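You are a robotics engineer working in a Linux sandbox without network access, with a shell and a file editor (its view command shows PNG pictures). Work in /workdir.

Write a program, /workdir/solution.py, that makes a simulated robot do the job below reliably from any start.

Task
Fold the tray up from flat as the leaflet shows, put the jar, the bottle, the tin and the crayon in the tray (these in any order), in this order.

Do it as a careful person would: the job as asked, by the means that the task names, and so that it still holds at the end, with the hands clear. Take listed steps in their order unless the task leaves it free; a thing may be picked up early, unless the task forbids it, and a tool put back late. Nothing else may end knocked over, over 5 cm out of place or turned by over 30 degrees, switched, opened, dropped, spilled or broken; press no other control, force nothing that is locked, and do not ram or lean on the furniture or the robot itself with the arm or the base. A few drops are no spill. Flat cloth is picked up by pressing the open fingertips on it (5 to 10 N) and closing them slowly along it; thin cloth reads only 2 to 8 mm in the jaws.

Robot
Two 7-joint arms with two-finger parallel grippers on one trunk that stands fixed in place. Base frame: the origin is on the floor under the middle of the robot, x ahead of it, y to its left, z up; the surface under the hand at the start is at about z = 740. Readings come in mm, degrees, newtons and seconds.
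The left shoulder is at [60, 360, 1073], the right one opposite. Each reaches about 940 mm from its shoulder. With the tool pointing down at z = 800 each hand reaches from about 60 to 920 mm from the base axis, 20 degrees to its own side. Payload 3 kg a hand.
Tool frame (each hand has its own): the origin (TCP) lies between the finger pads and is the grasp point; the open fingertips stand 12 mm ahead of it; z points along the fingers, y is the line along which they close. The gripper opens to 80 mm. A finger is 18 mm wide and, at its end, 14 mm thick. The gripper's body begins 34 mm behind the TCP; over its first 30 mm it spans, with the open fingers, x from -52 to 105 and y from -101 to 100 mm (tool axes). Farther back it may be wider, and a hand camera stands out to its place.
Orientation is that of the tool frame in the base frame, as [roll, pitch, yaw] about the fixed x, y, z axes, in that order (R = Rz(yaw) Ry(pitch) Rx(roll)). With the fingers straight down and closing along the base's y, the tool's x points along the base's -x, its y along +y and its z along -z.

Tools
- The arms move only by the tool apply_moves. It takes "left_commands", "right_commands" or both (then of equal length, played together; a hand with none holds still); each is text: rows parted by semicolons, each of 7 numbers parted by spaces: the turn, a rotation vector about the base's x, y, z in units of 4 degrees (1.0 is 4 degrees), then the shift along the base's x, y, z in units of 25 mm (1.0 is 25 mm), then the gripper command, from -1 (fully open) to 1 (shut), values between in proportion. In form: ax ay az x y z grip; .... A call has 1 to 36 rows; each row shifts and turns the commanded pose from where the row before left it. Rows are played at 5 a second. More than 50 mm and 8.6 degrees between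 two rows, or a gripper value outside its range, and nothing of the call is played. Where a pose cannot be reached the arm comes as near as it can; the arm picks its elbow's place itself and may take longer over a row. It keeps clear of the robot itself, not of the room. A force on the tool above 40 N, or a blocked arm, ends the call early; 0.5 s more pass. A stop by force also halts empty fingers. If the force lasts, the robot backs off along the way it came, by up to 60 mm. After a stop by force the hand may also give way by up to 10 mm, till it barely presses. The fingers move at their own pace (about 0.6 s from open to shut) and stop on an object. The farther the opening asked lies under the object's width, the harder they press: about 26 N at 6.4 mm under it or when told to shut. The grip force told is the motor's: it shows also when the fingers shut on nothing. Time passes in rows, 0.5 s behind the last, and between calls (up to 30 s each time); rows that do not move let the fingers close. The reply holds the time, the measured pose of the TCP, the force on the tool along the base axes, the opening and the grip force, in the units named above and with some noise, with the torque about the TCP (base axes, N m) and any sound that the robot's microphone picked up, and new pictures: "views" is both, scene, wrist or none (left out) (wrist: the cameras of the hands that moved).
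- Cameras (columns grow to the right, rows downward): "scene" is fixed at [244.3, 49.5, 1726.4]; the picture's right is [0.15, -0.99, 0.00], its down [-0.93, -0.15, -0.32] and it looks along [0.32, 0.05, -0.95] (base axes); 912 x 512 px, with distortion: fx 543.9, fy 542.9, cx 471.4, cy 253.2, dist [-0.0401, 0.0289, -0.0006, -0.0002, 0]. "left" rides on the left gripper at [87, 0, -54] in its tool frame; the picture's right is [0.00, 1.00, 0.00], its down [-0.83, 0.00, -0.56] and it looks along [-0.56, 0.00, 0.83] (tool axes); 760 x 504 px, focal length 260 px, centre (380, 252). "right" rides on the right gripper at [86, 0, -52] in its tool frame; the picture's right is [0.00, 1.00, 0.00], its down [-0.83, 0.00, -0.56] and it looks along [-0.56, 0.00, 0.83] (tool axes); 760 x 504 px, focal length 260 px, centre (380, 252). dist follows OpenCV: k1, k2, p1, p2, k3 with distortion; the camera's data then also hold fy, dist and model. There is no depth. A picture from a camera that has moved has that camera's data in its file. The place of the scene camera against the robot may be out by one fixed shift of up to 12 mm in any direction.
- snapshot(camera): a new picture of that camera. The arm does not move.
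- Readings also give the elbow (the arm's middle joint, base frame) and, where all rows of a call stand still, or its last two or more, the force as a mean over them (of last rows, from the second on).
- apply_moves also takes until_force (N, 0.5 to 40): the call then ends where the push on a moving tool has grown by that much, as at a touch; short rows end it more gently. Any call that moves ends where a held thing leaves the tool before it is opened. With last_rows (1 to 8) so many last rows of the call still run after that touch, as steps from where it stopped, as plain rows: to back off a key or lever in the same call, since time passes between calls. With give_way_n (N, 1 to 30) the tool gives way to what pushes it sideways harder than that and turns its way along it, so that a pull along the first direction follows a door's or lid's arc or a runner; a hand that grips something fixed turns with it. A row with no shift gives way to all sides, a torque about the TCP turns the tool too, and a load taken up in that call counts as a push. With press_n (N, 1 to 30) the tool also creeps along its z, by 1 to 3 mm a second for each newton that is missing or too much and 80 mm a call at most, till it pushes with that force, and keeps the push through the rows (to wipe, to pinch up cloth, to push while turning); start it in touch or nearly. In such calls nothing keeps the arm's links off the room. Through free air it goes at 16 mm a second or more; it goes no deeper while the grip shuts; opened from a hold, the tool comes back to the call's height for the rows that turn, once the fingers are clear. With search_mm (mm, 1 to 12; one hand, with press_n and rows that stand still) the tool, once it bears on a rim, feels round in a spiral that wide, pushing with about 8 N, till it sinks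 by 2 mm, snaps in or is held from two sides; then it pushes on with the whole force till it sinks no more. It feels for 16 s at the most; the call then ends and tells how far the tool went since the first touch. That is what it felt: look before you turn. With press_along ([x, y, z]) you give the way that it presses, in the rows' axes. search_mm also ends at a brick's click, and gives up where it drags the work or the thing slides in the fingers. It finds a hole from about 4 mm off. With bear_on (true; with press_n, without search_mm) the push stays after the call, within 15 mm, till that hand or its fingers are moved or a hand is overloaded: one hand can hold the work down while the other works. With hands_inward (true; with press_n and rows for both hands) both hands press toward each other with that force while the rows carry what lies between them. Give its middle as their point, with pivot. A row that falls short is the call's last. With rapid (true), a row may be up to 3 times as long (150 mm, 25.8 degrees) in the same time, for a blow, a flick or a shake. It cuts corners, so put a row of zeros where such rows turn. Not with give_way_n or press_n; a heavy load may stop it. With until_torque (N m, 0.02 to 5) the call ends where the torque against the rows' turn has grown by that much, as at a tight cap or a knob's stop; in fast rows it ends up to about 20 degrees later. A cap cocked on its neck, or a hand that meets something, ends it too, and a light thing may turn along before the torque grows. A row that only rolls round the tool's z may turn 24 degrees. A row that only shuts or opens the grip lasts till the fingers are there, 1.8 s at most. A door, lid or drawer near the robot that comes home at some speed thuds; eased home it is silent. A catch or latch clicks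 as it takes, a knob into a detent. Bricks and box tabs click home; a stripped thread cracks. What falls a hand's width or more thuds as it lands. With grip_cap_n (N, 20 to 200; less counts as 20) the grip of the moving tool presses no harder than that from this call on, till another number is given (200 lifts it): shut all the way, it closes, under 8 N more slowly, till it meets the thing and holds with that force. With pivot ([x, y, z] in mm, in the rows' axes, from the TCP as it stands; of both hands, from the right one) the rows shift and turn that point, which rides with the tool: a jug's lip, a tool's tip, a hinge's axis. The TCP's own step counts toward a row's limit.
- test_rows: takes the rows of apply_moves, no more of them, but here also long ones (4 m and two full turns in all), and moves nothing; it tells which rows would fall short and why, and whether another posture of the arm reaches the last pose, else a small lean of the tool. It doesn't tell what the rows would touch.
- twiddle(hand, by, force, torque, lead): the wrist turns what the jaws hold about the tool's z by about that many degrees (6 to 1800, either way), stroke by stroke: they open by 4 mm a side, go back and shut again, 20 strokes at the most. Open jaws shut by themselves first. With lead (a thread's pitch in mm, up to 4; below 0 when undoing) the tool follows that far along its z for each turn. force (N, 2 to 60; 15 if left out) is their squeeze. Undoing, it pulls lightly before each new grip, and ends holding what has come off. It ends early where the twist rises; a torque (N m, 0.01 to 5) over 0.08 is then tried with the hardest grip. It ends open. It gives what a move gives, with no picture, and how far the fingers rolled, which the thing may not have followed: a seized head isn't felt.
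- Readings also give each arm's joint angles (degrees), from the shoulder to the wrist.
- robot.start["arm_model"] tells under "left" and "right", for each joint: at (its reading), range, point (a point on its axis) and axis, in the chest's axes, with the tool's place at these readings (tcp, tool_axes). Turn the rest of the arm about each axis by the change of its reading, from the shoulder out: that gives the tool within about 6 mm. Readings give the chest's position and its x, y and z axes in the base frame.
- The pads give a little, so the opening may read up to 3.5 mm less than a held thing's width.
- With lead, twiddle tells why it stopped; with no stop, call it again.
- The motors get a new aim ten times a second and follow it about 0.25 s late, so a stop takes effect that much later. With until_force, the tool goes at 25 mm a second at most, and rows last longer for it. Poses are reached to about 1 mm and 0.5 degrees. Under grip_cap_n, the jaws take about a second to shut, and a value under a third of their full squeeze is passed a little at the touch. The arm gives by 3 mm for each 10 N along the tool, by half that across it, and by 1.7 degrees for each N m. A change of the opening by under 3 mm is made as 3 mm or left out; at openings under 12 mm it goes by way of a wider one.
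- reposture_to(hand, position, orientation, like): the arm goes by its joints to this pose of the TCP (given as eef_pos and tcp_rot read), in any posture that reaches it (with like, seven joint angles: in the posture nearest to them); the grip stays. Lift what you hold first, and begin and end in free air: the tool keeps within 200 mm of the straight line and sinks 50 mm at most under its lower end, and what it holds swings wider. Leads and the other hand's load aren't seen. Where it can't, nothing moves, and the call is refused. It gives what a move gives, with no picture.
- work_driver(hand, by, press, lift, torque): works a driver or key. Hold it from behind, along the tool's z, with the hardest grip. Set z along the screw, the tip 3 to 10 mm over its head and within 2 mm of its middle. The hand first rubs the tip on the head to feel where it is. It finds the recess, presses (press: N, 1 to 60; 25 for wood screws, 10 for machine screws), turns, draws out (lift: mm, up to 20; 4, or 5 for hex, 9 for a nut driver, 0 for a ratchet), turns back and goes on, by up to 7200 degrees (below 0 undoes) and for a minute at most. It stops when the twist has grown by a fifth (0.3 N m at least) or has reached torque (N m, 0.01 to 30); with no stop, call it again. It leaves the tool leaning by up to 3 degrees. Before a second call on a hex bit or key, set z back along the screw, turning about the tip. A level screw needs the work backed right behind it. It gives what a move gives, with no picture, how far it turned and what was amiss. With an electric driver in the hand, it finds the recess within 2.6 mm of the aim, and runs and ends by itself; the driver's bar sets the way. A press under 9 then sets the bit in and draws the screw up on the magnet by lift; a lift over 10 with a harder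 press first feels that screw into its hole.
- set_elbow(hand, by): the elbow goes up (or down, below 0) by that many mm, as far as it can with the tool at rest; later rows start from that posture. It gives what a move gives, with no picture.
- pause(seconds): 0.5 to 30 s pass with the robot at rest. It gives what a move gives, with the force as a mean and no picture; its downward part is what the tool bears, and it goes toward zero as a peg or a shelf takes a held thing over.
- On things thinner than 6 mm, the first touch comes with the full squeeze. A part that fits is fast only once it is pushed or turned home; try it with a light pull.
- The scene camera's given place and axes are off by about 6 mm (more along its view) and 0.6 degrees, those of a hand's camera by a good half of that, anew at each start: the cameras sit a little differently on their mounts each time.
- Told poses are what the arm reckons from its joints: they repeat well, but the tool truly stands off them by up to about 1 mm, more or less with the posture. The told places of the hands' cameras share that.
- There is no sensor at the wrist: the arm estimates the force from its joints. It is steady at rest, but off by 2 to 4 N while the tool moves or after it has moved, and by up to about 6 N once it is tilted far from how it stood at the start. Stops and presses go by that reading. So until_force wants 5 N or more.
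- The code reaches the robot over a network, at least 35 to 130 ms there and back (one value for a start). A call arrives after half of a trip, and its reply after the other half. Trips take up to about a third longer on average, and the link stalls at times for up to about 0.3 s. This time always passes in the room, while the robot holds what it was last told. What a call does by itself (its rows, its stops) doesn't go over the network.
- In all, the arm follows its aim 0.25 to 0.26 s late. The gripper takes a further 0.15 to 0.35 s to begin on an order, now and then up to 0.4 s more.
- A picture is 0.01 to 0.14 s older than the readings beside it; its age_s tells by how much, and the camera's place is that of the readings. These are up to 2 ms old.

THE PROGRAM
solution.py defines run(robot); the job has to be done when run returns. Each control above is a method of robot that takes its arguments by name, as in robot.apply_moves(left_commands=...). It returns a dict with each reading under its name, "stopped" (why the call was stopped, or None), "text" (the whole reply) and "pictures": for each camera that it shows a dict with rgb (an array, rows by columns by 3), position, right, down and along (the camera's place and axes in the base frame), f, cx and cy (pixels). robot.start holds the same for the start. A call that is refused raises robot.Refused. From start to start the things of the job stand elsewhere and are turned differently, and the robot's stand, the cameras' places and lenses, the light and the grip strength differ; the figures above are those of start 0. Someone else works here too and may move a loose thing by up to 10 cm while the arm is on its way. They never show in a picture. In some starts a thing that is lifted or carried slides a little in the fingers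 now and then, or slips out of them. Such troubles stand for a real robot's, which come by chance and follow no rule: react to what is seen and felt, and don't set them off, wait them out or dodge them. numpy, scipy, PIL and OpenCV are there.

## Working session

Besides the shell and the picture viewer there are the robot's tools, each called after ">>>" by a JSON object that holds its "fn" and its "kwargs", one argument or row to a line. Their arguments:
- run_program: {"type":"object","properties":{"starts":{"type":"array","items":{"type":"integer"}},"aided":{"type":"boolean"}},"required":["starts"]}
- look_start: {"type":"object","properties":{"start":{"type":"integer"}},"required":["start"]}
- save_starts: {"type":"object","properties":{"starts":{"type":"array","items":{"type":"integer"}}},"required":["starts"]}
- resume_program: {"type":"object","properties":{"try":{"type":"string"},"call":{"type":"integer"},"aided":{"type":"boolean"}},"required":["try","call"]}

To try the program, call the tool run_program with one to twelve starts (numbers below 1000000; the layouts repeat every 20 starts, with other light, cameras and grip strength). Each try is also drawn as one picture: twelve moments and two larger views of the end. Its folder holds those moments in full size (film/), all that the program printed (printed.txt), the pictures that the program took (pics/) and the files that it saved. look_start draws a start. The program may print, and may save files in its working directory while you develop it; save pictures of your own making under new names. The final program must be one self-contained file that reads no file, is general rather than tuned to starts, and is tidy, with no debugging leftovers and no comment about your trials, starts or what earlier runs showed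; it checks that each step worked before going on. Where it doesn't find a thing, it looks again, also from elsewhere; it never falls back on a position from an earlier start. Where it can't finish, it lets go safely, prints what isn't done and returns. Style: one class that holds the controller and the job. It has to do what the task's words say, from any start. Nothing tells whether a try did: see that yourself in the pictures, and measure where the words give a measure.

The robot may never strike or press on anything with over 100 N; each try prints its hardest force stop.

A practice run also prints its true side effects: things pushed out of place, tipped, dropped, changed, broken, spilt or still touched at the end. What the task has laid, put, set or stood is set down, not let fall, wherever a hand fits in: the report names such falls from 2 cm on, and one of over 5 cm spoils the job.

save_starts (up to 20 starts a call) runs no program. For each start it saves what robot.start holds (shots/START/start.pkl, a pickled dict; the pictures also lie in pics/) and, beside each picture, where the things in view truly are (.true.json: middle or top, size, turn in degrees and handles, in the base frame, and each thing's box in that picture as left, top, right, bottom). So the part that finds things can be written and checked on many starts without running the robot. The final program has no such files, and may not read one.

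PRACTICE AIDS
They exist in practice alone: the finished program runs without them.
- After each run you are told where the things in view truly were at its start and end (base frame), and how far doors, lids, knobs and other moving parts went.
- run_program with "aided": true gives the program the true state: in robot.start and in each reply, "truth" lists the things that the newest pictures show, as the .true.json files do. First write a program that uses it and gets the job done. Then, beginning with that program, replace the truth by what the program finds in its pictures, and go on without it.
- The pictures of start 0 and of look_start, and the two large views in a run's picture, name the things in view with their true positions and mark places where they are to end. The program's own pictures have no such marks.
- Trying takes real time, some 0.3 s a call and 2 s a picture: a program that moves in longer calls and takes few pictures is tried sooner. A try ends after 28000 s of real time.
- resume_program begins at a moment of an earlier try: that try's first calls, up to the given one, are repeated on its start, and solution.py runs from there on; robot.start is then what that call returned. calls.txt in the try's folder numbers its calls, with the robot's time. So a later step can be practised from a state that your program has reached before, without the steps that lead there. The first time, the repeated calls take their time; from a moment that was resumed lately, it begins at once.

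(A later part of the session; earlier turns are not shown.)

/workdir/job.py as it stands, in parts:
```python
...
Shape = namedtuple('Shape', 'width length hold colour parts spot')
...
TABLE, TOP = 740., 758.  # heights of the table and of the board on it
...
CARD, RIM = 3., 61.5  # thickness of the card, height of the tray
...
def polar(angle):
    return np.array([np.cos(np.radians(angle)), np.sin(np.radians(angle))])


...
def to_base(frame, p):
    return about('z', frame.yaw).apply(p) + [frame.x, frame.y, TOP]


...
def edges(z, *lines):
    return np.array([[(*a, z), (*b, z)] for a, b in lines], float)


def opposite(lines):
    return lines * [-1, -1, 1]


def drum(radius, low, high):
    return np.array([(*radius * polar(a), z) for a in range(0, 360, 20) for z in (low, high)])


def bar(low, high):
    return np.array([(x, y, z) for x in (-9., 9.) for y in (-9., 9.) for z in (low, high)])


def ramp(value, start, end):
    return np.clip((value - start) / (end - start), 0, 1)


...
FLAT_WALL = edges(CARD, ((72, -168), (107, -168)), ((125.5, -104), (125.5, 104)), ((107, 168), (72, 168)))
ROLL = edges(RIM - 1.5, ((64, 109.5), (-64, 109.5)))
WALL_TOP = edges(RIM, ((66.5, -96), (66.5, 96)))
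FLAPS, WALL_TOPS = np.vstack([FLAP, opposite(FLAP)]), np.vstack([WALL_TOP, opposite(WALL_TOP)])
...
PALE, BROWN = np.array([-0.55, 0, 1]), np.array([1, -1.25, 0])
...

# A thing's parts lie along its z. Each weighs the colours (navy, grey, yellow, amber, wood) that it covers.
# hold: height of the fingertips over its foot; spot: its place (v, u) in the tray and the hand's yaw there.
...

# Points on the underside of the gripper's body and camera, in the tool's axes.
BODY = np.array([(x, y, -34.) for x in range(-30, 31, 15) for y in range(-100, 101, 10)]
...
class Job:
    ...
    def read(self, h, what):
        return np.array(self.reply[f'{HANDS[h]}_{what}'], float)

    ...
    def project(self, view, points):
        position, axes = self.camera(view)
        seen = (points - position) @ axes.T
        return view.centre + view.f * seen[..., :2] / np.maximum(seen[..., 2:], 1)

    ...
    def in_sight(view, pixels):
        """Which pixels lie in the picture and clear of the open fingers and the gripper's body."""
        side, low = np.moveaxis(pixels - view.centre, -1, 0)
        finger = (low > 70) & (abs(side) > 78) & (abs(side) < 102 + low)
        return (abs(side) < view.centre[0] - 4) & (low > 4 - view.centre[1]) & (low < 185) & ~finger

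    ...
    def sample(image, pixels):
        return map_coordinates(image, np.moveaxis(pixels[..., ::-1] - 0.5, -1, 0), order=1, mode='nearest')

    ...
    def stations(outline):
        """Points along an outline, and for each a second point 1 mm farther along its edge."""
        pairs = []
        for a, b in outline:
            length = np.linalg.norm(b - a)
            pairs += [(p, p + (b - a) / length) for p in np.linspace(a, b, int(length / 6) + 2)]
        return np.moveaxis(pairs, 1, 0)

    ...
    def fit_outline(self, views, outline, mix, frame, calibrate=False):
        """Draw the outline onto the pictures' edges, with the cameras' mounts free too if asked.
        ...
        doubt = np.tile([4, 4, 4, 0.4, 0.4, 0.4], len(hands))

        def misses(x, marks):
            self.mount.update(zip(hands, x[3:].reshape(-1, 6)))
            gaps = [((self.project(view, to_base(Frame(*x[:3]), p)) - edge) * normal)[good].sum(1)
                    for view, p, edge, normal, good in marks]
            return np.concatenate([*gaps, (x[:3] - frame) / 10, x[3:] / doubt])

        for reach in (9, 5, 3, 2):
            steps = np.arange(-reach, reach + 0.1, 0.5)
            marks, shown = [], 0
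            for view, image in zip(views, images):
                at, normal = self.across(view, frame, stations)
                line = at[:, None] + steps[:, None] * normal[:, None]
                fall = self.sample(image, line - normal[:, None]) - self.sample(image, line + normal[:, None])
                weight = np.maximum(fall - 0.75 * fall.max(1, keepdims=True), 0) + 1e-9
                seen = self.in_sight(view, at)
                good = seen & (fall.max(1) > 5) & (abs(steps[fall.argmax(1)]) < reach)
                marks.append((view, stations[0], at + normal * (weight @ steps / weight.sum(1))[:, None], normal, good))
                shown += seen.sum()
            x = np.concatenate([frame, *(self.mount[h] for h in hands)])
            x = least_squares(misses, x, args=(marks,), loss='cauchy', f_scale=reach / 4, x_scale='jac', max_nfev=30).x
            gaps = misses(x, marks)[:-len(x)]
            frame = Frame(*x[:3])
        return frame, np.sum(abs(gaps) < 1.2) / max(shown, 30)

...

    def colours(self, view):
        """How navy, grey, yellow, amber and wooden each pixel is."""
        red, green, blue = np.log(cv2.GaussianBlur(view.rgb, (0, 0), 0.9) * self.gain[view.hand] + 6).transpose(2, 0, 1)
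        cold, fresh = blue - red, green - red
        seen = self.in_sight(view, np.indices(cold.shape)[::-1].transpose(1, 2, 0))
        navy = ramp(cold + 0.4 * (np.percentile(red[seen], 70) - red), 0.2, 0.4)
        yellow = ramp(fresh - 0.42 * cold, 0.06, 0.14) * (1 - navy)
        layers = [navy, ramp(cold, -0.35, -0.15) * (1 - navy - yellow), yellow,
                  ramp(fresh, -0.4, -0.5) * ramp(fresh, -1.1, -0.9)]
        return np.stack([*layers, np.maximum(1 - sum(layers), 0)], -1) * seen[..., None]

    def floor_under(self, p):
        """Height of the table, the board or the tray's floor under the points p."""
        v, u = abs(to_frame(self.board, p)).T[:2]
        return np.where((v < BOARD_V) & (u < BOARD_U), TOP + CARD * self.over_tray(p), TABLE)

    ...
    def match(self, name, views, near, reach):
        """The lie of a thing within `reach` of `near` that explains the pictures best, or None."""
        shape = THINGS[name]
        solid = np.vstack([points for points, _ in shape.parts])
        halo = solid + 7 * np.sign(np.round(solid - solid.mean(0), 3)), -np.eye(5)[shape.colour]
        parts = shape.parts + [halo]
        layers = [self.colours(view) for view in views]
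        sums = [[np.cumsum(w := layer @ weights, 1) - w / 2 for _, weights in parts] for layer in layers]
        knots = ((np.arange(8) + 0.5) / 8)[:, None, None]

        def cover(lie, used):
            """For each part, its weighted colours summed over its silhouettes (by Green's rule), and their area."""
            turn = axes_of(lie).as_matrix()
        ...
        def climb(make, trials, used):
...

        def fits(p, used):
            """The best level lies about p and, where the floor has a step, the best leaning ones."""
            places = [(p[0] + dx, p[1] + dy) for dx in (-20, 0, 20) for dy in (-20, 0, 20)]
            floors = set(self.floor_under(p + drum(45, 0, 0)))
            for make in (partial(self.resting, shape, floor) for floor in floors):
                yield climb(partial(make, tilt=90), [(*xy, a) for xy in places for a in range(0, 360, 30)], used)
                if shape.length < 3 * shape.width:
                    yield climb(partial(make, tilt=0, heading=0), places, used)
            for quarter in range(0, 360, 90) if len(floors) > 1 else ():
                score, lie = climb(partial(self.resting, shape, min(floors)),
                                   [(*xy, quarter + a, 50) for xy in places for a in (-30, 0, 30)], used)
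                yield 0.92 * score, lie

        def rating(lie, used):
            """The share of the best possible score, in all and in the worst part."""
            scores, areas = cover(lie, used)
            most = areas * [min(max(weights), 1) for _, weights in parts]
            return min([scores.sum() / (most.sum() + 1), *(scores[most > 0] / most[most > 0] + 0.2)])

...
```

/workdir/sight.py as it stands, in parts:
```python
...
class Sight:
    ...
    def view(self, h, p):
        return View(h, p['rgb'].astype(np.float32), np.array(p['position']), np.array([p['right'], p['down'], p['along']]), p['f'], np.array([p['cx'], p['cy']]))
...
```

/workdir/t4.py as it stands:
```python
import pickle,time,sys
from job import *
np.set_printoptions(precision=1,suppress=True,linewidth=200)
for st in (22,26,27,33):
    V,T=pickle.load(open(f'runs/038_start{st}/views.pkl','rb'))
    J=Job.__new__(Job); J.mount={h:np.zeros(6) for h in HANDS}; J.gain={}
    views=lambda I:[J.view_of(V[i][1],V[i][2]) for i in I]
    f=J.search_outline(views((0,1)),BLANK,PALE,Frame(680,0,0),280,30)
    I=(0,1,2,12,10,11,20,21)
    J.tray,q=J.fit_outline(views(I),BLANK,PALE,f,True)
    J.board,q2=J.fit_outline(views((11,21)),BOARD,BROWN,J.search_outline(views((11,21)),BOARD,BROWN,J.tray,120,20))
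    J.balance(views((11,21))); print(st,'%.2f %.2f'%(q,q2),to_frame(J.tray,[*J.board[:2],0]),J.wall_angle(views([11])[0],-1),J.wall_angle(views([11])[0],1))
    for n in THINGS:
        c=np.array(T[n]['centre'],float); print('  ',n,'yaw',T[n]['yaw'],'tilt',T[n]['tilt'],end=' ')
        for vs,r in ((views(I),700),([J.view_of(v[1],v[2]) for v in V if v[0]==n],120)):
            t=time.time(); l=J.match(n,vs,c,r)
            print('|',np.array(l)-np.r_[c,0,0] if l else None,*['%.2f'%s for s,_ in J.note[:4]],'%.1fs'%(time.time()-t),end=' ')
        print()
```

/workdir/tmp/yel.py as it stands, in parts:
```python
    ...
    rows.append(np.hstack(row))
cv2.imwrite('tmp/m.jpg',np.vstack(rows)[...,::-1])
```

>>> {"fn": "run_program", "kwargs": {
  "starts": [0,26],
  "aided": true
}}

```text
start 0: the program ran to its end; ended at 1298 s after 798 calls; force stops 0; side effects: none; picture: runs/039_start0/film.png
truly, at the start (base frame, mm): tray middle [610.0, 150.0, 759.0], turned -90.0 degrees; jar middle [660.0, 481.0, 784.0], turned -46.0 degrees; tray inside top [614.0, 150.0, 761.0], turned -90.0 degrees; bottle middle [771.0, -107.0, 784.0], turned 103.0 degrees; tin middle [570.0, 428.0, 770.0], turned -179.0 degrees; crayon middle [523.0, -148.0, 767.0], turned 35.0 degrees; tray left inner wall middle [610.0, 352.0, 759.0], turned to 0.0 degrees (shut 90.0, open 0.0); tray left wall top middle [610.0, 320.0, 759.0], turned to 0.0 degrees (shut 90.0, open 0.0); tray left front ear middle [516.0, 285.0, 759.0], turned to 0.0 degrees (shut 90.0, open 0.0); tray left outer wall middle [610.0, 287.0, 759.0], turned to 0.0 degrees (shut 90.0, open 0.0); tray right inner wall middle [610.0, -52.0, 759.0], turned to 0.0 degrees (shut 90.0, open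 0.0); tray left back ear middle [704.0, 285.0, 759.0], turned to 0.0 degrees (shut 90.0, open 0.0); tray right wall top middle [610.0, -20.0, 759.0], turned to 0.0 degrees (shut 90.0, open 0.0); tray right outer wall middle [610.0, 12.0, 759.0], turned to 0.0 degrees (shut 90.0, open 0.0); tray right front ear middle [516.0, 15.0, 759.0], turned to 0.0 degrees (shut 90.0, open 0.0); tray front wall middle [514.0, 150.0, 759.0], turned to 0.0 degrees (shut 90.0, open 0.0)
truly, at the end (base frame, mm): tray middle [539.0, 149.0, 759.0], turned 90.0 degrees; jar middle [660.0, 481.0, 784.0], turned -46.0 degrees; tray inside top [535.0, 149.0, 761.0], turned 90.0 degrees; bottle middle [771.0, -107.0, 784.0], turned 103.0 degrees; tin middle [766.0, 440.0, 770.0], turned 167.0 degrees; crayon middle [519.0, 96.0, 770.0], turned 90.0 degrees; tray left wall top middle [539.0, 44.0, 818.0], turned to 89.7 degrees (shut 90.0, open 0.0); tray right wall top middle [539.0, 254.0, 818.0], turned to 89.6 degrees (shut 90.0, open 0.0); tray left outer wall middle [539.0, 40.0, 789.0], turned to 89.5 degrees (shut 90.0, open 0.0); tray right outer wall middle [539.0, 258.0, 789.0], turned to 89.5 degrees (shut 90.0, open 0.0); tray left inner wall middle [539.0, 48.0, 789.0], turned to 89.6 degrees (shut 90.0, open 0.0); tray right inner wall middle [539.0, 250.0, 789.0], turned to 89.7 degrees (shut 90.0, open 0.0); tray right front ear middle [576.0, 254.0, 788.0], turned to 89.6 degrees (shut 90.0, open 0.0); tray back wall middle [473.0, 149.0, 789.0], turned to 90.4 degrees (shut 90.0, open 0.0); tray front wall middle [606.0, 149.0, 789.0], turned to 89.5 degrees (shut 90.0, open 0.0)
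truly, parts that move: tray left inner wall turns from 90 (shut) to 0 (open) degrees: 0 at the start, 0 to 108.7 on the way, 89.6 at the end; tray left wall top turns from 90 (shut) to 0 (open) degrees: 0 at the start, 0 to 99.9 on the way, 89.7 at the end; tray left front ear turns from 90 (shut) to 0 (open) degrees: 0 at the start, -21.6 to 148.4 on the way, 89.6 at the end; tray left outer wall turns from 90 (shut) to 0 (open) degrees: 0 at the start, 0 to 90.4 on the way, 89.5 at the end; tray right inner wall turns from 90 (shut) to 0 (open) degrees: 0 at the start, 0 to 110.5 on the way, 89.7 at the end; tray left back ear turns from 90 (shut) to 0 (open) degrees: 0 at the start, -21.7 to 147.3 on the way, 89.6 at the end; tray right wall top turns from 90 (shut) to 0 (open) degrees: 0 at the start, 0 to 89.9 on the way, 89.6 at the end; tray right outer wall turns from 90 (shut) to 0 (open) degrees: 0 at the start, 0 to 90.4 on the way, 89.5 at the end
s [82.0, 85.0]
#249 t474 closing the left end
  tray v-141 u-1 y0.6 q1.00 err -1 0 -0.2 F=86 B=82 LF=87 LB=87 RF=82 RB=88
   clicks 2
  tray v-139 u-0 y0.6 q0.98 err -0 0 0.1 F=88 B=88 LF=87 LB=86 RF=90 RB=90 Ro=90 Rt=90 Ri=89
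#284 t545 closing the right end
  tray v-139 u1 y0.5 q0.75 err 0 1 -0.0 F=88 B=88 LF=87 LB=86 RF=90 RB=90 Ro=90 Rt=90 Ri=89
   clicks 2
  tray v-139 u-1 y0.3 q0.80 err 0 -2 -0.2 F=89 B=89 LF=90 LB=90 RF=90 RB=90 Lo=90 Lt=90 Li=90 Ro=90 Rt=90 Ri=90
#322 t622 setting the tray back on the board
  tray v-139 u1 y0.4 q0.80 err -0 0 -0.1 F=89 B=89 LF=90 LB=90 RF=90 RB=90 Lo=90 Lt=90 Li=90 Ro=90 Rt=90 Ri=90
  tray v-95 u-2 y0.1 q0.80 RETRY err -0 -1 0.1 F=89 B=90 LF=90 LB=90 RF=90 RB=90 Lo=90 Lt=90 Li=90 Ro=90 Rt=90 Ri=90
#347 t660 putting the crayon in the tray
  tray v-95 u-2 y0.1 q0.72 RETRY err 0 -1 0.1 F=89 B=90 LF=90 LB=90 RF=90 RB=90 Lo=90 Lt=90 Li=90 Ro=90 Rt=90 Ri=90
  crayon v-8 u-290 z9 h0 t90 q0.50 err [ 0.8 -0.7  0. ]
   grasp yaw0 lean[-0. -0.] slant0 span18
   down left4.7 o17.3
  tray v-95 u-2 y0.5 q0.75 RETRY err 0 -0 0.5 F=90 B=90 LF=90 LB=90 RF=90 RB=90 Lo=90 Lt=90 Li=90 Ro=90 Rt=90 Ri=90
While putting the crayon in the tray: the crayon was not found
  tray v-95 u-2 y0.5 q0.82 RETRY err 0 -0 0.5 F=90 B=90 LF=90 LB=90 RF=90 RB=90 Lo=90 Lt=90 Li=90 Ro=90 Rt=90 Ri=90
  crayon v-110 u-57 z9 h98 t90 q0.46 err [ 5.4 -2.4 -3. ]
While putting the crayon in the tray: there is no room to take the crayon
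  tray v-94 u-2 y-0.0 q0.62 RETRY err 1 -1 0.0 F=90 B=90 LF=90 LB=90 RF=90 RB=90 Lo=90 Lt=90 Li=90 Ro=90 Rt=90 Ri=90
While putting the crayon in the tray: the crayon was not found
  tray v-96 u-2 y-0.0 q0.68 RETRY err -1 -0 0.0 F=90 B=90 LF=90 LB=90 RF=90 RB=90 Lo=90 Lt=90 Li=90 Ro=90 Rt=90 Ri=90
While putting the crayon in the tray: the crayon was not found
  tray v-94 u-2 y-0.0 q0.63 RETRY err 1 -1 0.0 F=90 B=90 LF=90 LB=90 RF=90 RB=90 Lo=90 Lt=90 Li=90 Ro=90 Rt=90 Ri=90
While putting the crayon in the tray: the crayon was not found
  tray v-94 u-2 y-0.0 q0.50 RETRY RETRY err 1 -1 0.0 F=90 B=90 LF=90 LB=90 RF=90 RB=90 Lo=90 Lt=90 Li=90 Ro=90 Rt=90 Ri=90
While putting the crayon in the tray: the tray was not found
  tray v-94 u-2 y0.0 q0.61 RETRY err 1 -1 0.1 F=90 B=90 LF=90 LB=90 RF=90 RB=90 Lo=90 Lt=90 Li=90 Ro=90 Rt=90 Ri=90
Stopped, as putting the crayon in the tray did not succeed. Not done: putting the crayon in the tray, putting the tin in the tray, putting the bottle in the tray, putting the jar in the tray.
#798 t1298 end

start 26: the program ran to its end; ended at 1179 s after 739 calls; force stops 0; side effects: none; picture: runs/039_start26/film.png
truly, at the start (base frame, mm): tray middle [750.0, 58.0, 759.0], turned -91.0 degrees; jar middle [884.0, 339.0, 784.0], turned -35.0 degrees; tray inside top [754.0, 58.0, 761.0], turned -91.0 degrees; bottle middle [850.0, -227.0, 784.0], turned 98.0 degrees; tin middle [622.0, 310.0, 770.0], turned -96.0 degrees; crayon middle [695.0, -270.0, 767.0], turned -171.0 degrees; tray left front ear middle [658.0, 194.0, 759.0], turned to 0.0 degrees (shut 90.0, open 0.0); tray right inner wall middle [747.0, -144.0, 759.0], turned to 0.0 degrees (shut 90.0, open 0.0); tray left inner wall middle [754.0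, 259.0, 759.0], turned to 0.0 degrees (shut 90.0, open 0.0); tray right front ear middle [654.0, -75.0, 759.0], turned to 0.0 degrees (shut 90.0, open 0.0); tray right wall top middle [747.0, -112.0, 759.0], turned to 0.0 degrees (shut 90.0, open 0.0); tray left wall top middle [753.0, 227.0, 759.0], turned to 0.0 degrees (shut 90.0, open 0.0); tray left outer wall middle [753.0, 195.0, 759.0], turned to 0.0 degrees (shut 90.0, open 0.0); tray right outer wall middle [748.0, -80.0, 759.0], turned to 0.0 degrees (shut 90.0, open 0.0); tray front wall middle [655.0, 59.0, 759.0], turned to 0.0 degrees (shut 90.0, open 0.0); tray right back ear middle [842.0, -79.0, 759.0], turned to 0.0 degrees (shut 90.0, open 0.0)
truly, at the end (base frame, mm): tray middle [681.0, 60.0, 759.0], turned 89.0 degrees; jar middle [884.0, 339.0, 784.0], turned -35.0 degrees; tray inside top [677.0, 60.0, 761.0], turned 89.0 degrees; bottle middle [850.0, -227.0, 784.0], turned 98.0 degrees; tin middle [507.0, 351.0, 752.0], turned -97.0 degrees; crayon middle [662.0, 8.0, 770.0], turned -91.0 degrees; tray right wall top middle [682.0, 165.0, 818.0], turned to 87.8 degrees (shut 90.0, open 0.0); tray left wall top middle [680.0, -45.0, 818.0], turned to 89.8 degrees (shut 90.0, open 0.0); tray right outer wall middle [682.0, 169.0, 789.0], turned to 89.5 degrees (shut 90.0, open 0.0); tray left outer wall middle [680.0, -48.0, 789.0], turned to 89.5 degrees (shut 90.0, open 0.0); tray right inner wall middle [682.0, 162.0, 789.0], turned to 91.5 degrees (shut 90.0, open 0.0); tray left inner wall middle [680.0, -41.0, 789.0], turned to 89.5 degrees (shut 90.0, open 0.0); tray right front ear middle [719.0, 165.0, 787.0], turned to 89.6 degrees (shut 90.0, open 0.0); tray back wall middle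 [615.0, 61.0, 789.0], turned to 90.5 degrees (shut 90.0, open 0.0); tray front wall middle [748.0, 59.0, 789.0], turned to 89.6 degrees (shut 90.0, open 0.0)
truly, parts that move: tray left front ear turns from 90 (shut) to 0 (open) degrees: 0 at the start, -22.7 to 149.2 on the way, 89.6 at the end; tray right inner wall turns from 90 (shut) to 0 (open) degrees: 0 at the start, 0 to 116.7 on the way, 91.5 at the end; tray left inner wall turns from 90 (shut) to 0 (open) degrees: 0 at the start, 0 to 106.3 on the way, 89.5 at the end; tray right front ear turns from 90 (shut) to 0 (open) degrees: 0 at the start, -22.7 to 151.5 on the way, 89.6 at the end; tray right wall top turns from 90 (shut) to 0 (open) degrees: 0 at the start, 0 to 88.6 on the way, 87.8 at the end; tray left wall top turns from 90 (shut) to 0 (open) degrees: 0 at the start, 0 to 99.7 on the way, 89.8 at the end; tray left outer wall turns from 90 (shut) to 0 (open) degrees: 0 at the start, 0 to 90.4 on the way, 89.5 at the end; tray right outer wall turns from 90 (shut) to 0 (open) degrees: 0 at the start, 0 to 90.3 on the way, 89.5 at the end
ay v-139 u0 y0.6 q1.00 err 1 -0 -0.1 F=86 B=81 LF=88 LB=86 RF=89 RB=86
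   ears [82.0, 89.0]
#293 t497 closing the left end
  tray v-139 u-0 y0.6 q1.00 err 1 -0 -0.1 F=86 B=81 LF=88 LB=86 RF=89 RB=86
   clicks 2
  tray v-137 u1 y0.8 q0.91 err 1 0 0.2 F=88 B=88 LF=88 LB=85 RF=90 RB=90 Ro=90 Rt=88 Ri=91
#330 t567 closing the right end
  tray v-138 u1 y1.0 q0.93 err -0 0 0.4 F=88 B=88 LF=88 LB=85 RF=90 RB=90 Ro=90 Rt=88 Ri=91
   clicks 2
  tray v-138 u-0 y1.1 q0.80 err 1 -2 0.2 F=89 B=89 LF=90 LB=90 RF=90 RB=90 Lo=90 Lt=90 Li=90 Ro=90 Rt=88 Ri=92
#368 t639 setting the tray back on the board
  tray v-138 u-0 y1.0 q0.79 err 1 -2 0.2 F=89 B=89 LF=90 LB=90 RF=90 RB=90 Lo=90 Lt=90 Li=90 Ro=90 Rt=88 Ri=92
  tray v-93 u2 y0.5 q0.74 RETRY err 2 -0 0.1 F=89 B=90 LF=90 LB=90 RF=90 RB=90 Lo=90 Lt=90 Li=90 Ro=90 Rt=88 Ri=92
#393 t676 putting the crayon in the tray
  tray v-93 u2 y0.4 q0.75 RETRY err 2 -0 0.1 F=89 B=90 LF=90 LB=90 RF=90 RB=90 Lo=90 Lt=90 Li=90 Ro=90 Rt=88 Ri=92
  crayon v-275 u-314 z-9 h180 t90 q0.55 err [ 2.7 -0.4  0. ]
   grasp yaw0 lean[0. 0.] slant0 span18
While putting the crayon in the tray: stopped in row 4 (right hand): the held thing left the tool; the commanded pose is now the measured one
  tray v-93 u2 y0.5 q0.79 RETRY err 2 -0 0.1 F=89 B=90 LF=90 LB=90 RF=90 RB=90 Lo=90 Lt=90 Li=90 Ro=90 Rt=88 Ri=92
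  crayon v-277 u-289 z-9 h29 t90 q0.53 err [1.6 0.4 0. ]
   grasp yaw29 lean[-0. -0.] slant0 span18
   down left4.5 o17.3
  tray v-94 u2 y0.8 q0.81 RETRY err 1 -0 0.4 F=90 B=90 LF=90 LB=90 RF=90 RB=90 Lo=90 Lt=90 Li=90 Ro=90 Rt=88 Ri=92
While putting the crayon in the tray: the crayon was not found
  tray v-93 u2 y0.5 q0.66 RETRY err 2 0 0.2 F=90 B=90 LF=90 LB=90 RF=90 RB=90 Lo=90 Lt=90 Li=90 Ro=90 Rt=88 Ri=92
While putting the crayon in the tray: the crayon was not found
  tray v-93 u2 y1.0 q0.73 RETRY err 2 -0 0.6 F=90 B=90 LF=90 LB=90 RF=90 RB=90 Lo=90 Lt=90 Li=90 Ro=90 Rt=88 Ri=92
While putting the crayon in the tray: the crayon was not found
  tray v-93 u2 y1.0 q0.50 RETRY RETRY err 2 -0 0.6 F=90 B=90 LF=90 LB=90 RF=90 RB=90 Lo=90 Lt=90 Li=90 Ro=90 Rt=88 Ri=92
While putting the crayon in the tray: the tray was not found
While putting the crayon in the tray: the tray was not found
While putting the crayon in the tray: the tray was not found
Stopped, as putting the crayon in the tray did not succeed. Not done: putting the crayon in the tray, putting the tin in the tray, putting the bottle in the tray, putting the jar in the tray.
#739 t1179 end
```

```bash
cd /workdir && cut -c1-130 runs/039_start26/printed.txt | head -42; cat > lv.py <<'E'
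"""lv.py run n1,n2,.. [scale] : montage of logged views nearest to call numbers, outline drawn; LAY=1 shows colour layers"""
import pickle,sys,glob,os
from job import *
PAL=np.array([[0,0,255],[200,200,200],[255,255,0],[255,0,0],[0,90,0]],float)
def load(run):
    L=pickle.load(open(glob.glob(f'runs/{run}*/log.pkl')[0],'rb'))
    V=[(n,v._replace(rgb=np.float32(v.rgb)),tr,ol,T) for k,n,v,tr,ol,T in (l for l in L if l[0]=='view')]
    S=[l[1:] for l in L if l[0]=='state']
    return V,S
def job_at(S,n):
    J=Job.__new__(Job); J.__dict__.update(pickle.loads(pickle.dumps(([s for s in S if s[1]<=n] or S[:1])[-1][2]))); return J
if __name__=='__main__':
    V,S=load(sys.argv[1]); print([v[0] for v in V]); ims=[]; sc=float(sys.argv[3]) if len(sys.argv)>3 else 1.5
    R=int(os.environ.get('R',170))
    for n in map(int,sys.argv[2].split(',')):
        m,v,tr,ol,T=min(V,key=lambda v:abs(v[0]-n)); J=job_at(S,m)
        c=J.project(v,to_base(tr,(0,0,20))) if 'FULL' not in os.environ else v.centre
        for im in [v.rgb]+([J.colours(v)@PAL] if 'LAY' in os.environ else []):
            im=cv2.resize(cv2.getRectSubPix(np.uint8(np.clip(im,0,255)),(2*R,int(1.4*R)),tuple(map(float,c))),None,fx=sc,fy=sc,interpolation=cv2.INTER_CUBIC)
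            cv2.putText(im,str(m),(3,14),0,0.5,(255,0,0),1); ims.append(im)
    cols=int(os.environ.get('COLS',min(len(ims),4 if 'LAY' in os.environ else 3)))
    while len(ims)%cols: ims.append(ims[0]*0)
    cv2.imwrite('tmp/m.jpg',np.vstack([np.hstack(ims[i:i+cols]) for i in range(0,len(ims),cols)])[...,::-1])
E
R=115 LAY=1 python3 lv.py 039_start0 328,355,385,392 1.8
```

```text
  crayon v-73 u-329 z9 h9 t90 q0.55 err [ 2.4 -1.7  0. ]
   grasp yaw9 lean[-0. -0.] slant0 span18
   down left0.0 o17.3
  crayon v-275 u-314 z-9 h0 t90 q0.55 err [ 2.8 -0.1  0. ]
  tin v-160 u251 z12 h0 t0 q0.46 err [-2.1  0.2  0. ]
   grasp yaw0 lean[-0. -0.] slant0 span50
   down left0.0 o49.3
  tin v-275 u291 z-6 h0 t0 q0.41 err [-1.3  0.6  0. ]
#117 t157 drawing the blank to the edge
  tray v-25 u-0 y-0.0 q0.97 err 1 -1 0.2 
  tray v-57 u0 y-0.3 q0.97 err 1 -1 0.1 
  tray v-64 u0 y-0.3 q0.98 err 1 -0 0.1 
#146 t202 folding the first long wall
  tray v-64 u1 y-0.4 q0.96 err 1 0 0.1 
   wall 0.0
  tray v-64 u1 y0.1 q0.90 err 1 0 0.2 F=86 LF=-10 RF=-10
   wall 85.0
#179 t264 turning the blank round
  tray v-64 u1 y0.1 q1.00 err 1 0 0.2 F=86 LF=-10 RF=-10
  tray v-139 u2 y180.0 q0.79 err 1 2 0.2 F=86 LF=-10 RF=-10 RB=1
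#199 t303 folding the second long wall
  tray v-139 u2 y0.0 q0.79 err 1 1 0.2 F=86 LF=-10 RF=-10 RB=1
   wall 0.0
  tray v-138 u1 y0.5 q0.79 err 1 0 -0.1 F=86 B=86 LF=-10 LB=-9 RF=-10 RB=-9
   wall 84.5
#226 t360 folding the left ears
  tray v-138 u-0 y0.5 q1.00 err 1 -1 -0.1 F=86 B=86 LF=-10 LB=-9 RF=-10 RB=-9
   ears [-11.0, -12.0]
  tray v-139 u1 y0.5 q0.94 err 1 0 0.1 F=86 B=83 LF=-10 LB=-9 RF=89 RB=86
   ears [85.0, 89.0]
#257 t426 folding the right ears
  tray v-139 u-0 y0.5 q1.00 err 1 -0 0.2 F=86 B=83 LF=-10 LB=-9 RF=89 RB=86
   ears [110.0, -10.0]
  tray v-139 u0 y0.6 q1.00 err 1 -0 -0.1 F=86 B=81 LF=88 LB=86 RF=89 RB=86
   ears [82.0, 89.0]
#293 t497 closing the left end
  tray v-139 u-0 y0.6 q1.00 err 1 -0 -0.1 F=86 B=81 LF=88 LB=86 RF=89 RB=86
   clicks 2
  tray v-137 u1 y0.8 q0.91 err 1 0 0.2 F=88 B=88 LF=88 LB=85 RF=90 RB=90 Ro=90 Rt=88 Ri=91
#330 t567 closing the right end
  tray v-138 u1 y1.0 q0.93 err -0 0 0.4 F=88 B=88 LF=88 LB=85 RF=90 RB=90 Ro=90 Rt=88 Ri=91
   clicks 2
[4, 6, 10, 12, 15, 18, 22, 25, 30, 32, 36, 39, 42, 57, 60, 64, 67, 70, 85, 88, 92, 104, 109, 130, 135, 137, 141, 156, 161, 181, 186, 212, 217, 242, 247, 249, 253, 283, 288, 321, 326, 341, 346, 351, 356, 361, 364, 367, 385, 390, 395, 398, 403, 406, 409, 413, 416, 419, 425, 428, 431, 435, 438, 441, 447, 450, 453, 457, 460, 463, 468, 471, 475, 480, 485, 488, 492, 497, 502, 505, 510, 513, 516, 520, 523, 526, 532, 535, 538, 542, 545, 548, 554, 557, 560, 564, 567, 570, 575, 578, 582, 587, 593, 596, 599, 603, 606, 609, 615, 618, 621, 625, 628, 631, 637, 640, 643, 647, 650, 653, 659, 662, 665, 669, 672, 675, 680, 683, 687, 692, 697, 700, 705, 708, 711, 715, 718, 721, 727, 730, 733, 737, 740, 743, 749, 752, 755, 759, 762, 765, 770, 773, 777, 782, 787, 792, 797]
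```

View /workdir/tmp/m.jpg

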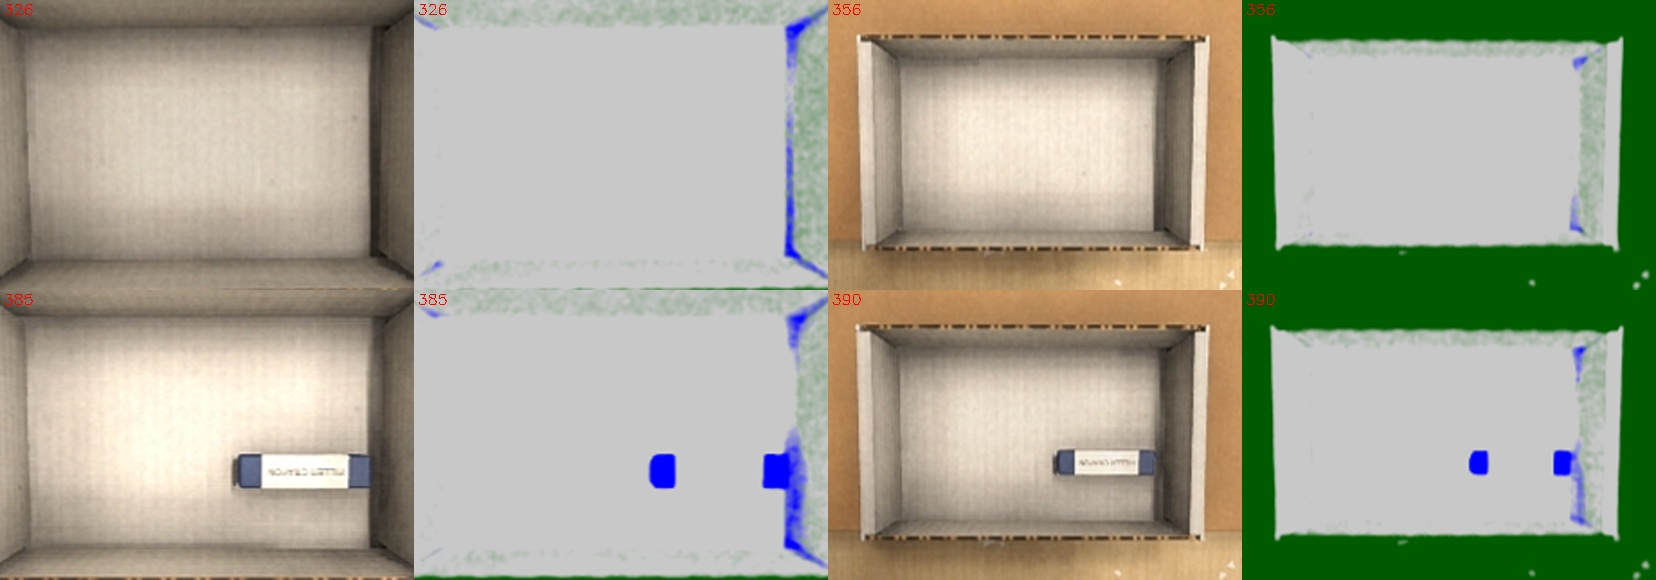

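```bash
cd /workdir && python3 - <<'E'
s=open('job.py').read()
a=s.index("# A thing's parts lie along"); b=s.index("# Points on the underside")
s=s[:a]+'''# A thing's parts lie along its z. Each weighs the colours (blue, yellow, amber, dark, grey, wood) that it covers.
# hold: height of the fingertips over its foot; spot: its place (v, u) in the tray and the hand's yaw there.
BLUE, YELLOW, AMBER = range(3)
THINGS = {
    'crayon': Shape(18, 70, 7, BLUE, [(bar(-35, -25), (2, -1, -1, 0.3, -0.3, -0.6)),
                                      (bar(25, 35), (2, -1, -1, 0.3, -0.3, -0.6)),
                                      (bar(-25, 25), (0, -1, -1, -0.3, 0.4, -0.3))], (-20, -52, 90)),
    'tin': Shape(50, 24, 9, YELLOW, [(drum(20.5, 12, 12), (0, 2, -0.5, 0, -0.2, 0)),
                                     (drum(25, 12, 12), (0, 0.2, -0.5, 0, 0.3, -0.2))], (-28, 36, 0)),
    'bottle': Shape(33, 52, 16, AMBER, [(drum(16.5, -26, 9), (-1, 0, 2, -0.2, 0, -0.25)),
                                        (drum(10, 26, 26), (-1, -1, -1, 0, 1, -1))], (30, -42, 0)),
    'jar': Shape(45, 52, 22, BLUE, [(drum(22.5, -26, 26), (2, -1, -1, 0.7, -0.2, -0.3)),
                                    (drum(22.5, 26, 26), (0, -1, -1, -0.3, -0.5, -1))], (30, 40, 0)),
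}

'''+s[b:]
a=s.index("    def colours(self"); b=s.index("    def floor_under")
s=s[:a]+'''    def colours(self, view):
        """How blue, yellow, amber, dark, grey and wooden each pixel is."""
        red, green, blue = np.log(cv2.GaussianBlur(view.rgb, (0, 0), 0.9) * self.gain[view.hand] + 6).transpose(2, 0, 1)
        cold, fresh = blue - red, green - red
        seen = self.in_sight(view, np.indices(cold.shape)[::-1].transpose(1, 2, 0))
        layers = [ramp(cold, 0.1, 0.25), ramp(fresh - 0.42 * cold, 0.06, 0.14),
                  ramp(fresh, -0.4, -0.5) * ramp(fresh, -1.1, -0.9),
                  ramp(cold + 0.4 * (np.percentile(red[seen], 70) - red), 0.2, 0.4), ramp(cold, -0.35, -0.15), 1]
        rest = np.float32(seen)
        for k, layer in enumerate(layers):
            layers[k] = layer * rest
            rest = rest - layers[k]
        return np.stack(layers, -1)

'''+s[b:]
s=s.replace("-np.eye(5)[shape.colour]","-np.eye(6)[shape.colour]")
s=s.replace("((66.5, -96), (66.5, 96))","((65, -96), (65, 96))")
open('job.py','w').write(s)
E
sed -i 's/^PAL=.*/PAL=np.array([[0,0,255],[255,255,0],[255,0,0],[0,0,0],[200,200,200],[0,90,0]],float)/' lv.py
python3 t4.py | cut -c1-150; cat > t5.py <<'E'
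from lv import *
import job
np.set_printoptions(precision=1,suppress=True,linewidth=200)
for run,ns in (('039_start0',(326,341,346,385,390,395,468,471)),('039_start26',(372,392,460,465,470,540))):
    V,S=load(run)
    for n in ns:
        m,v,tr,ol,T=min(V,key=lambda v:abs(v[0]-n)); J=job_at(S,m); J.tray=tr
        out=[]
        for w in (66.5,65.5,65,64.5,64):
            WT=edges(RIM,((w,-96),(w,96))); O=np.vstack([ROLL,opposite(ROLL),WT,opposite(WT)])
            out.append(J.fit_outline([v],O,PALE,tr)[1])
        l=J.match('crayon',[v],np.array(tr),130)
        print(m,'h%.0f'%(v.position[2]-TOP),np.array(out)*100,np.array(l[:3])-T['crayon']['centre'] if l else None,['%.2f'%s for s,_ in J.note[:3]])
E
python3 t5.py
```

```text
22 0.95 0.87 [  24.8    0.4 -758. ] 0.0 0.0
   crayon yaw 82.0 tilt 28 | [-1.9 -1.9 -0.1 82.5 60.8] 0.50 0.38 0.11 0.04 2.4s | [-3.1 -2.8  0.1 85.1 60.3] 0.42 0.30 1.1s 
   tin yaw -21.0 tilt 0 | [1.8 2.  0.  0.  0. ] 0.54 0.8s | [0.8 0.7 0.  0.  0. ] 0.62 0.7s 
   bottle yaw -33.0 tilt 0 | [-0.9 -1.8  0.   0.   0. ] 0.56 0.02 1.5s | [-4.1 -1.6  0.   0.   0. ] 0.42 0.2s 
   jar yaw 155.0 tilt 0 | [ 2.2 -1.7  0.   0.   0. ] 0.60 0.58 -0.06 -0.11 2.3s | [ 0.7 -0.5  0.   0.   0. ] 0.52 0.6s 
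26 0.97 0.76 [  24.9    0.2 -758. ] 0.0 52.0
   crayon yaw -171.0 tilt 0 | [-0.3 -3.6  0.  14.1 90. ] 0.29 0.13 -0.01 -0.18 2.0s | [ 3.  -1.   0.  10.2 90. ] 0.45 -0.19 1.1s 
   tin yaw -96.0 tilt 0 | [-0.8 -0.6  0.   0.   0. ] 0.56 0.05 1.0s | [-1.6 -0.   0.   0.   0. ] 0.56 0.7s 
   bottle yaw 98.0 tilt 0 | [ 0.9 -1.   0.   0.   0. ] 0.57 0.57 0.20 0.17 2.6s | [ 1.  -1.2  0.   0.   0. ] 0.62 0.2s 
   jar yaw -35.0 tilt 0 | [15.8 29.2 -3.5 75.8 90. ] 0.43 0.21 2.5s | [-2.4  0.4  0.   0.   0. ] 0.46 0.6s 
27 0.97 0.55 [  25.    -0.6 -758. ] 0.0 50.0
   crayon yaw 173.0 tilt 90 | [-1.   0.1 18.  -7.9 90. ] 0.32 0.01 -0.02 -0.03 2.2s | [ 2.8 -0.2  0.  -8.2 90. ] 0.53 0.50 1.1s 
   tin yaw 26.0 tilt 0 | [0.2 0.1 0.  0.  0. ] 0.56 0.8s | [-0.1  0.2  0.   0.   0. ] 0.63 0.7s 
   bottle yaw -102.0 tilt 0 | [ 1.9 -2.6  0.   0.   0. ] 0.27 0.12 -0.11 -0.12 2.0s | [0.6 0.1 0.  0.  0. ] 0.29 0.7s 
   jar yaw 177.0 tilt 90 | [  3.6   0.7   1.5 273.   90. ] 0.61 0.38 0.7s | [ 1.9 -2.   1.5 86.1 90. ] 0.65 0.2s 
33 0.91 0.60 [  24.6    1.7 -758. ] 0.0 0.5
   crayon yaw 13.0 tilt 0 | [ 0.1  0.6  0.  12.9 90. ] 0.43 0.23 -0.02 -0.35 2.3s | [ 0.5  0.6  0.  11.3 90. ] 0.52 -0.21 1.1s 
   tin yaw 81.0 tilt 41 | None 0.3s | [-1.  -0.6  0.7 89.3 37.4] 0.43 0.7s 
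   bottle yaw 142.0 tilt 0 | [-1.1 -1.4  0.   0.   0. ] 0.33 1.5s | [-1.9 -0.8  0.   0.   0. ] 0.50 0.6s 
   jar yaw -171.0 tilt 0 | [ 1.3 -0.7  0.   0.   0. ] 0.58 0.58 0.57 -0.12 2.8s | [-0.3 -0.9  0.   0.   0. ] 0.49 0.2s 
326 h272 [79.8 54.4 50.  50.  50.9] None []
341 h271 [50.9 79.8 50.  50.  50.9] None []
346 h361 [79.8 86.  79.8 55.3 56.1] None []
385 h271 [50.  79.8 74.6 50.  50. ] None ['-0.10', '-0.10']
390 h361 [74.6 90.4 89.5 60.5 59.6] None ['-0.10', '-0.10']
395 h207 [58.8 76.3 76.3 74.2 63.9] None ['-0.04', '-0.06']
468 h207 [58.8 75.3 74.2 74.2 72.2] [12.3 -2.8 -3. ] ['0.59', '0.11']
471 h207 [60.7 91.  91.  91.  70.8] [-0.9 -1.7  0. ] ['0.61', '0.39']
372 h271 [78.9 48.2 50.  50.9 50.9] None []
392 h361 [73.7 80.7 75.4 50.  50. ] None []
458 h271 [50.  79.8 77.2 50.  50.9] None ['-0.10', '-0.10']
463 h361 [80.7 80.7 79.8 72.8 52.6] None ['-0.10', '-0.10']
471 h206 [56.4 88.1 86.1 84.2 53.5] [-11.7  13.   21.5] ['0.54', '-0.09']
538 h361 [65.8 85.1 85.1 55.3 56.1] None ['-0.10', '-0.10']
```

```bash
cd /workdir && python3 - <<'E'
s=open('job.py').read()
a=s.index("        def fits(p, used)"); b=s.index("        def rating")
s=s[:a]+'''        def fits(p, used):
            """The best level lies about p and, where the floor has a step, the best leaning ones."""
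            places = [p[:2] + step for step in product((-10, 0, 10), repeat=2)]
            trials = [(*xy + 30 * slender * polar(a), a) for xy in places for a in range(0, 360, 15)]
            floors = set(self.floor_under(p + drum(45, 0, 0)))
            for make in (partial(self.resting, shape, floor) for floor in floors):
                yield climb(partial(make, tilt=90), trials, used)
                if not slender:
                    yield climb(partial(make, tilt=0, heading=0), places, used)
            for quarter in range(4 * (np.ptp(list(floors)) > CARD)):
                score, lie = climb(partial(self.resting, shape, min(floors)),
                                   [(*x, 50) for x in trials[::2] if x[2] // 90 == quarter], used)
                yield 0.92 * score, lie

'''+s[b:]
s=s.replace("""        shape = THINGS[name]
        solid = np.vstack([points for points, _ in shape.parts])""","""        shape = THINGS[name]
        slender = shape.length > 3 * shape.width  # then it never stands, and its colour is at its ends
        solid = np.vstack([points for points, _ in shape.parts])""")
s=s.replace("for reach in (9, 5, 3, 2):","for reach in (9, 5, 3, 3):").replace("np.sum(abs(gaps) < 1.2)","np.sum(abs(gaps) < 2)")
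s=s.replace("((65, -96), (65, 96))","((65.7, -96), (65.7, 96))")
open('job.py','w').write(s)
E
python3 t4.py | cut -c1-150; python3 t5.py
```

```text
22 0.97 0.90 [  24.8    0.5 -758. ] 0.0 52.0
   crayon yaw 82.0 tilt 28 | [-2.7 -3.   1.  87.  58.5] 0.37 0.04 0.04 2.9s | [-3.  -2.9  0.2 85.4 60.2] 0.43 0.30 1.6s 
   tin yaw -21.0 tilt 0 | [1.7 1.8 0.  0.  0. ] 0.55 1.1s | [0.8 0.6 0.  0.  0. ] 0.61 1.0s 
   bottle yaw -33.0 tilt 0 | [-0.8 -1.8  0.   0.   0. ] 0.56 -0.80 2.3s | [-4.2 -1.5  0.   0.   0. ] 0.42 0.3s 
   jar yaw 155.0 tilt 0 | [ 2.1 -1.9  0.   0.   0. ] 0.60 0.45 -0.05 -0.20 3.0s | [ 0.5 -0.4  0.   0.   0. ] 0.52 0.8s 
26 0.99 0.77 [  25.     0.3 -758. ] 0.0 52.0
   crayon yaw -171.0 tilt 0 | [ -0.4  -5.1   0.  194.3  90. ] 0.28 0.28 2.9s | [ 2.3 -1.6  0.   8.5 90. ] 0.47 0.40 1.6s 
   tin yaw -96.0 tilt 0 | [-0.7 -0.8  0.   0.   0. ] 0.56 0.05 1.4s | [-1.6  0.   0.   0.   0. ] 0.56 0.9s 
   bottle yaw 98.0 tilt 0 | [ 0.7 -0.7  0.   0.   0. ] 0.57 0.57 0.20 0.19 3.3s | [ 0.9 -1.5  0.   0.   0. ] 0.62 0.3s 
   jar yaw -35.0 tilt 0 | [18.4 39.7 -3.5 76.9 90. ] 0.42 0.18 3.6s | [-2.3  0.4  0.   0.   0. ] 0.46 0.8s 
27 0.99 0.76 [  25.2   -0.2 -758. ] 0.0 50.0
   crayon yaw 173.0 tilt 90 | [ -2.    0.9  18.  173.9  90. ] 0.33 0.16 0.06 3.1s | [  2.   -0.2   0.  351.7  90. ] 0.52 0.52 1.5s 
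   tin yaw 26.0 tilt 0 | [0.3 0.  0.  0.  0. ] 0.56 1.0s | [-0.1  0.2  0.   0.   0. ] 0.63 0.9s 
   bottle yaw -102.0 tilt 0 | [ 1.9 -2.4  0.   0.   0. ] 0.27 0.16 0.12 -0.76 2.4s | [ 0.5 -0.   0.   0.   0. ] 0.28 0.7s 
   jar yaw 177.0 tilt 90 | [  1.4   0.1   1.5 273.2  90. ] 0.61 0.38 0.8s | [ 2.3 -1.8  1.5 87.  90. ] 0.64 0.3s 
33 0.97 0.70 [  24.7    1.8 -758. ] 0.0 0.5
   crayon yaw 13.0 tilt 0 | [  1.    1.2   0.  194.5  90. ] 0.53 0.44 -0.08 -0.10 3.7s | [ 1.   0.6  0.  12.  90. ] 0.52 0.52 1.6s 
   tin yaw 81.0 tilt 41 | None 0.3s | [-0.8 -0.9  0.7 89.2 37.3] 0.44 0.8s 
   bottle yaw 142.0 tilt 0 | [-0.9 -1.1  0.   0.   0. ] 0.31 1.9s | [-1.7 -0.6  0.   0.   0. ] 0.50 0.7s 
   jar yaw -171.0 tilt 0 | [ 1.2 -0.9  0.   0.   0. ] 0.58 0.58 0.57 -0.12 3.7s | [-0.1 -1.4  0.   0.   0. ] 0.49 0.3s 
326 h272 [79.8 79.8 50.  50.  50.9] None []
341 h271 [79.8 79.8 78.9 50.  50. ] None []
346 h361 [100.  100.  100.   98.2  70.2] None []
385 h271 [57.  79.8 79.8 62.3 50. ] [ 0.1 -2.   0. ] ['0.85', '0.85']
390 h361 [100.  100.  100.   99.1  70.2] [-1.2 -2.1  0. ] ['0.78', '0.78']
395 h207 [72.2 84.5 84.5 83.5 83.5] [ 8.1 -0.6  0. ] ['0.70', '0.69']
468 h207 [90.7 95.9 93.8 94.8 92.8] [10.6 -2.4  0. ] ['0.60', '0.60']
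471 h207 [69.7 92.1 93.3 92.1 92.1] [-0.6 -1.6  0. ] ['0.62', '0.61']
372 h271 [79.8 78.9 50.9 50.9 50.9] None []
392 h361 [100.  100.  100.   99.1  70.2] None []
458 h271 [57.9 79.8 79.8 51.8 50. ] [ 1.  -2.5  0. ] ['0.84', '0.84']
463 h361 [100.  100.  100.   99.1  71.1] [ 0.  -2.7  0. ] ['0.82', '0.81']
471 h206 [70.3 89.1 89.1 89.1 85.1] [ 0.9 -3.7 -3. ] ['0.68', '0.67']
538 h361 [100.  100.  100.  100.   70.2] [ 0.4 -2.6  0. ] ['0.83', '0.81']
```

```bash
cd /workdir && cat > t5.py <<'E'
from lv import *
np.set_printoptions(precision=1,suppress=True,linewidth=200)
for run,ns in (('039_start0',(326,341,346,385,390)),('039_start26',(372,392,458,463))):
    V,S=load(run)
    for n in ns:
        m,v,tr,ol,T=min(V,key=lambda v:abs(v[0]-n)); J=job_at(S,m); J.tray=tr
        im=cv2.GaussianBlur(v.rgb@PALE,(0,0),0.7); out=[]
        for E,ax in ((ROLL,1),(opposite(ROLL),1),(WALL_TOP,0),(opposite(WALL_TOP),0)):
            P=J.stations(E)[0]; d=np.zeros(3); d[ax]=np.sign(P[0,ax]); ds=np.arange(-6,6.1,.25)
            prof=np.array([np.median(J.sample(im,J.project(v,to_base(tr,P+d*(k-.7))))-J.sample(im,J.project(v,to_base(tr,P+d*(k+.7))))) for k in ds])
            out.append(abs(P[0,ax])+ds[prof.argmax()])
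        print(m,'h%.0f'%(v.position[2]-TOP),np.array(out),np.mean(out[:2]),np.mean(out[2:]))
E
python3 t5.py
```

```text
326 h272 [111.8 109.5  66.   66.5] 110.625 66.2
341 h271 [109.  112.   65.7  65.7] 110.5 65.7
346 h361 [108.8 112.   65.2  66.7] 110.375 65.95
385 h271 [111.2 109.8  66.   65. ] 110.5 65.45
390 h361 [111.  109.8  65.5  65.5] 110.375 65.45
372 h271 [111.8 109.5  66.5  66.2] 110.625 66.325
392 h361 [111.8 109.   67.   64.5] 110.375 65.7
458 h271 [110.  111.2  66.   65.2] 110.625 65.575
463 h361 [110.  111.   65.5  66. ] 110.5 65.7
```

```bash
cd /workdir && sed -i 's/((64, 109.5), (-64, 109.5))/((64, 110.5), (-64, 110.5))/' job.py && grep -E "ears|wall|RETRY" runs/039_start0/printed.txt | head -14 | cut -c1-100; R=250 COLS=3 python3 lv.py 039_start26 230,255,262,290,328,183 1.1 >/dev/null
```

```text
#105 t160 folding the first long wall
   wall 0.5
   wall 84.5
#157 t266 folding the second long wall
   wall 0.0
   wall 85.0
#182 t323 folding the left ears
   ears [-10.0, -12.0]
   ears [88.0, 82.0]
#213 t397 folding the right ears
   ears [-13.0, -10.0]
   ears [82.0, 85.0]
  tray v-95 u-2 y0.1 q0.80 RETRY err -0 -1 0.1 F=89 B=90 LF=90 LB=90 RF=90 RB=90 Lo=90 Lt=90 Li=90 R
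  tray v-95 u-2 y0.1 q0.72 RETRY err 0 -1 0.1 F=89 B=90 LF=90 LB=90 RF=90 RB=90 Lo=90 Lt=90 Li=90 Ro
```

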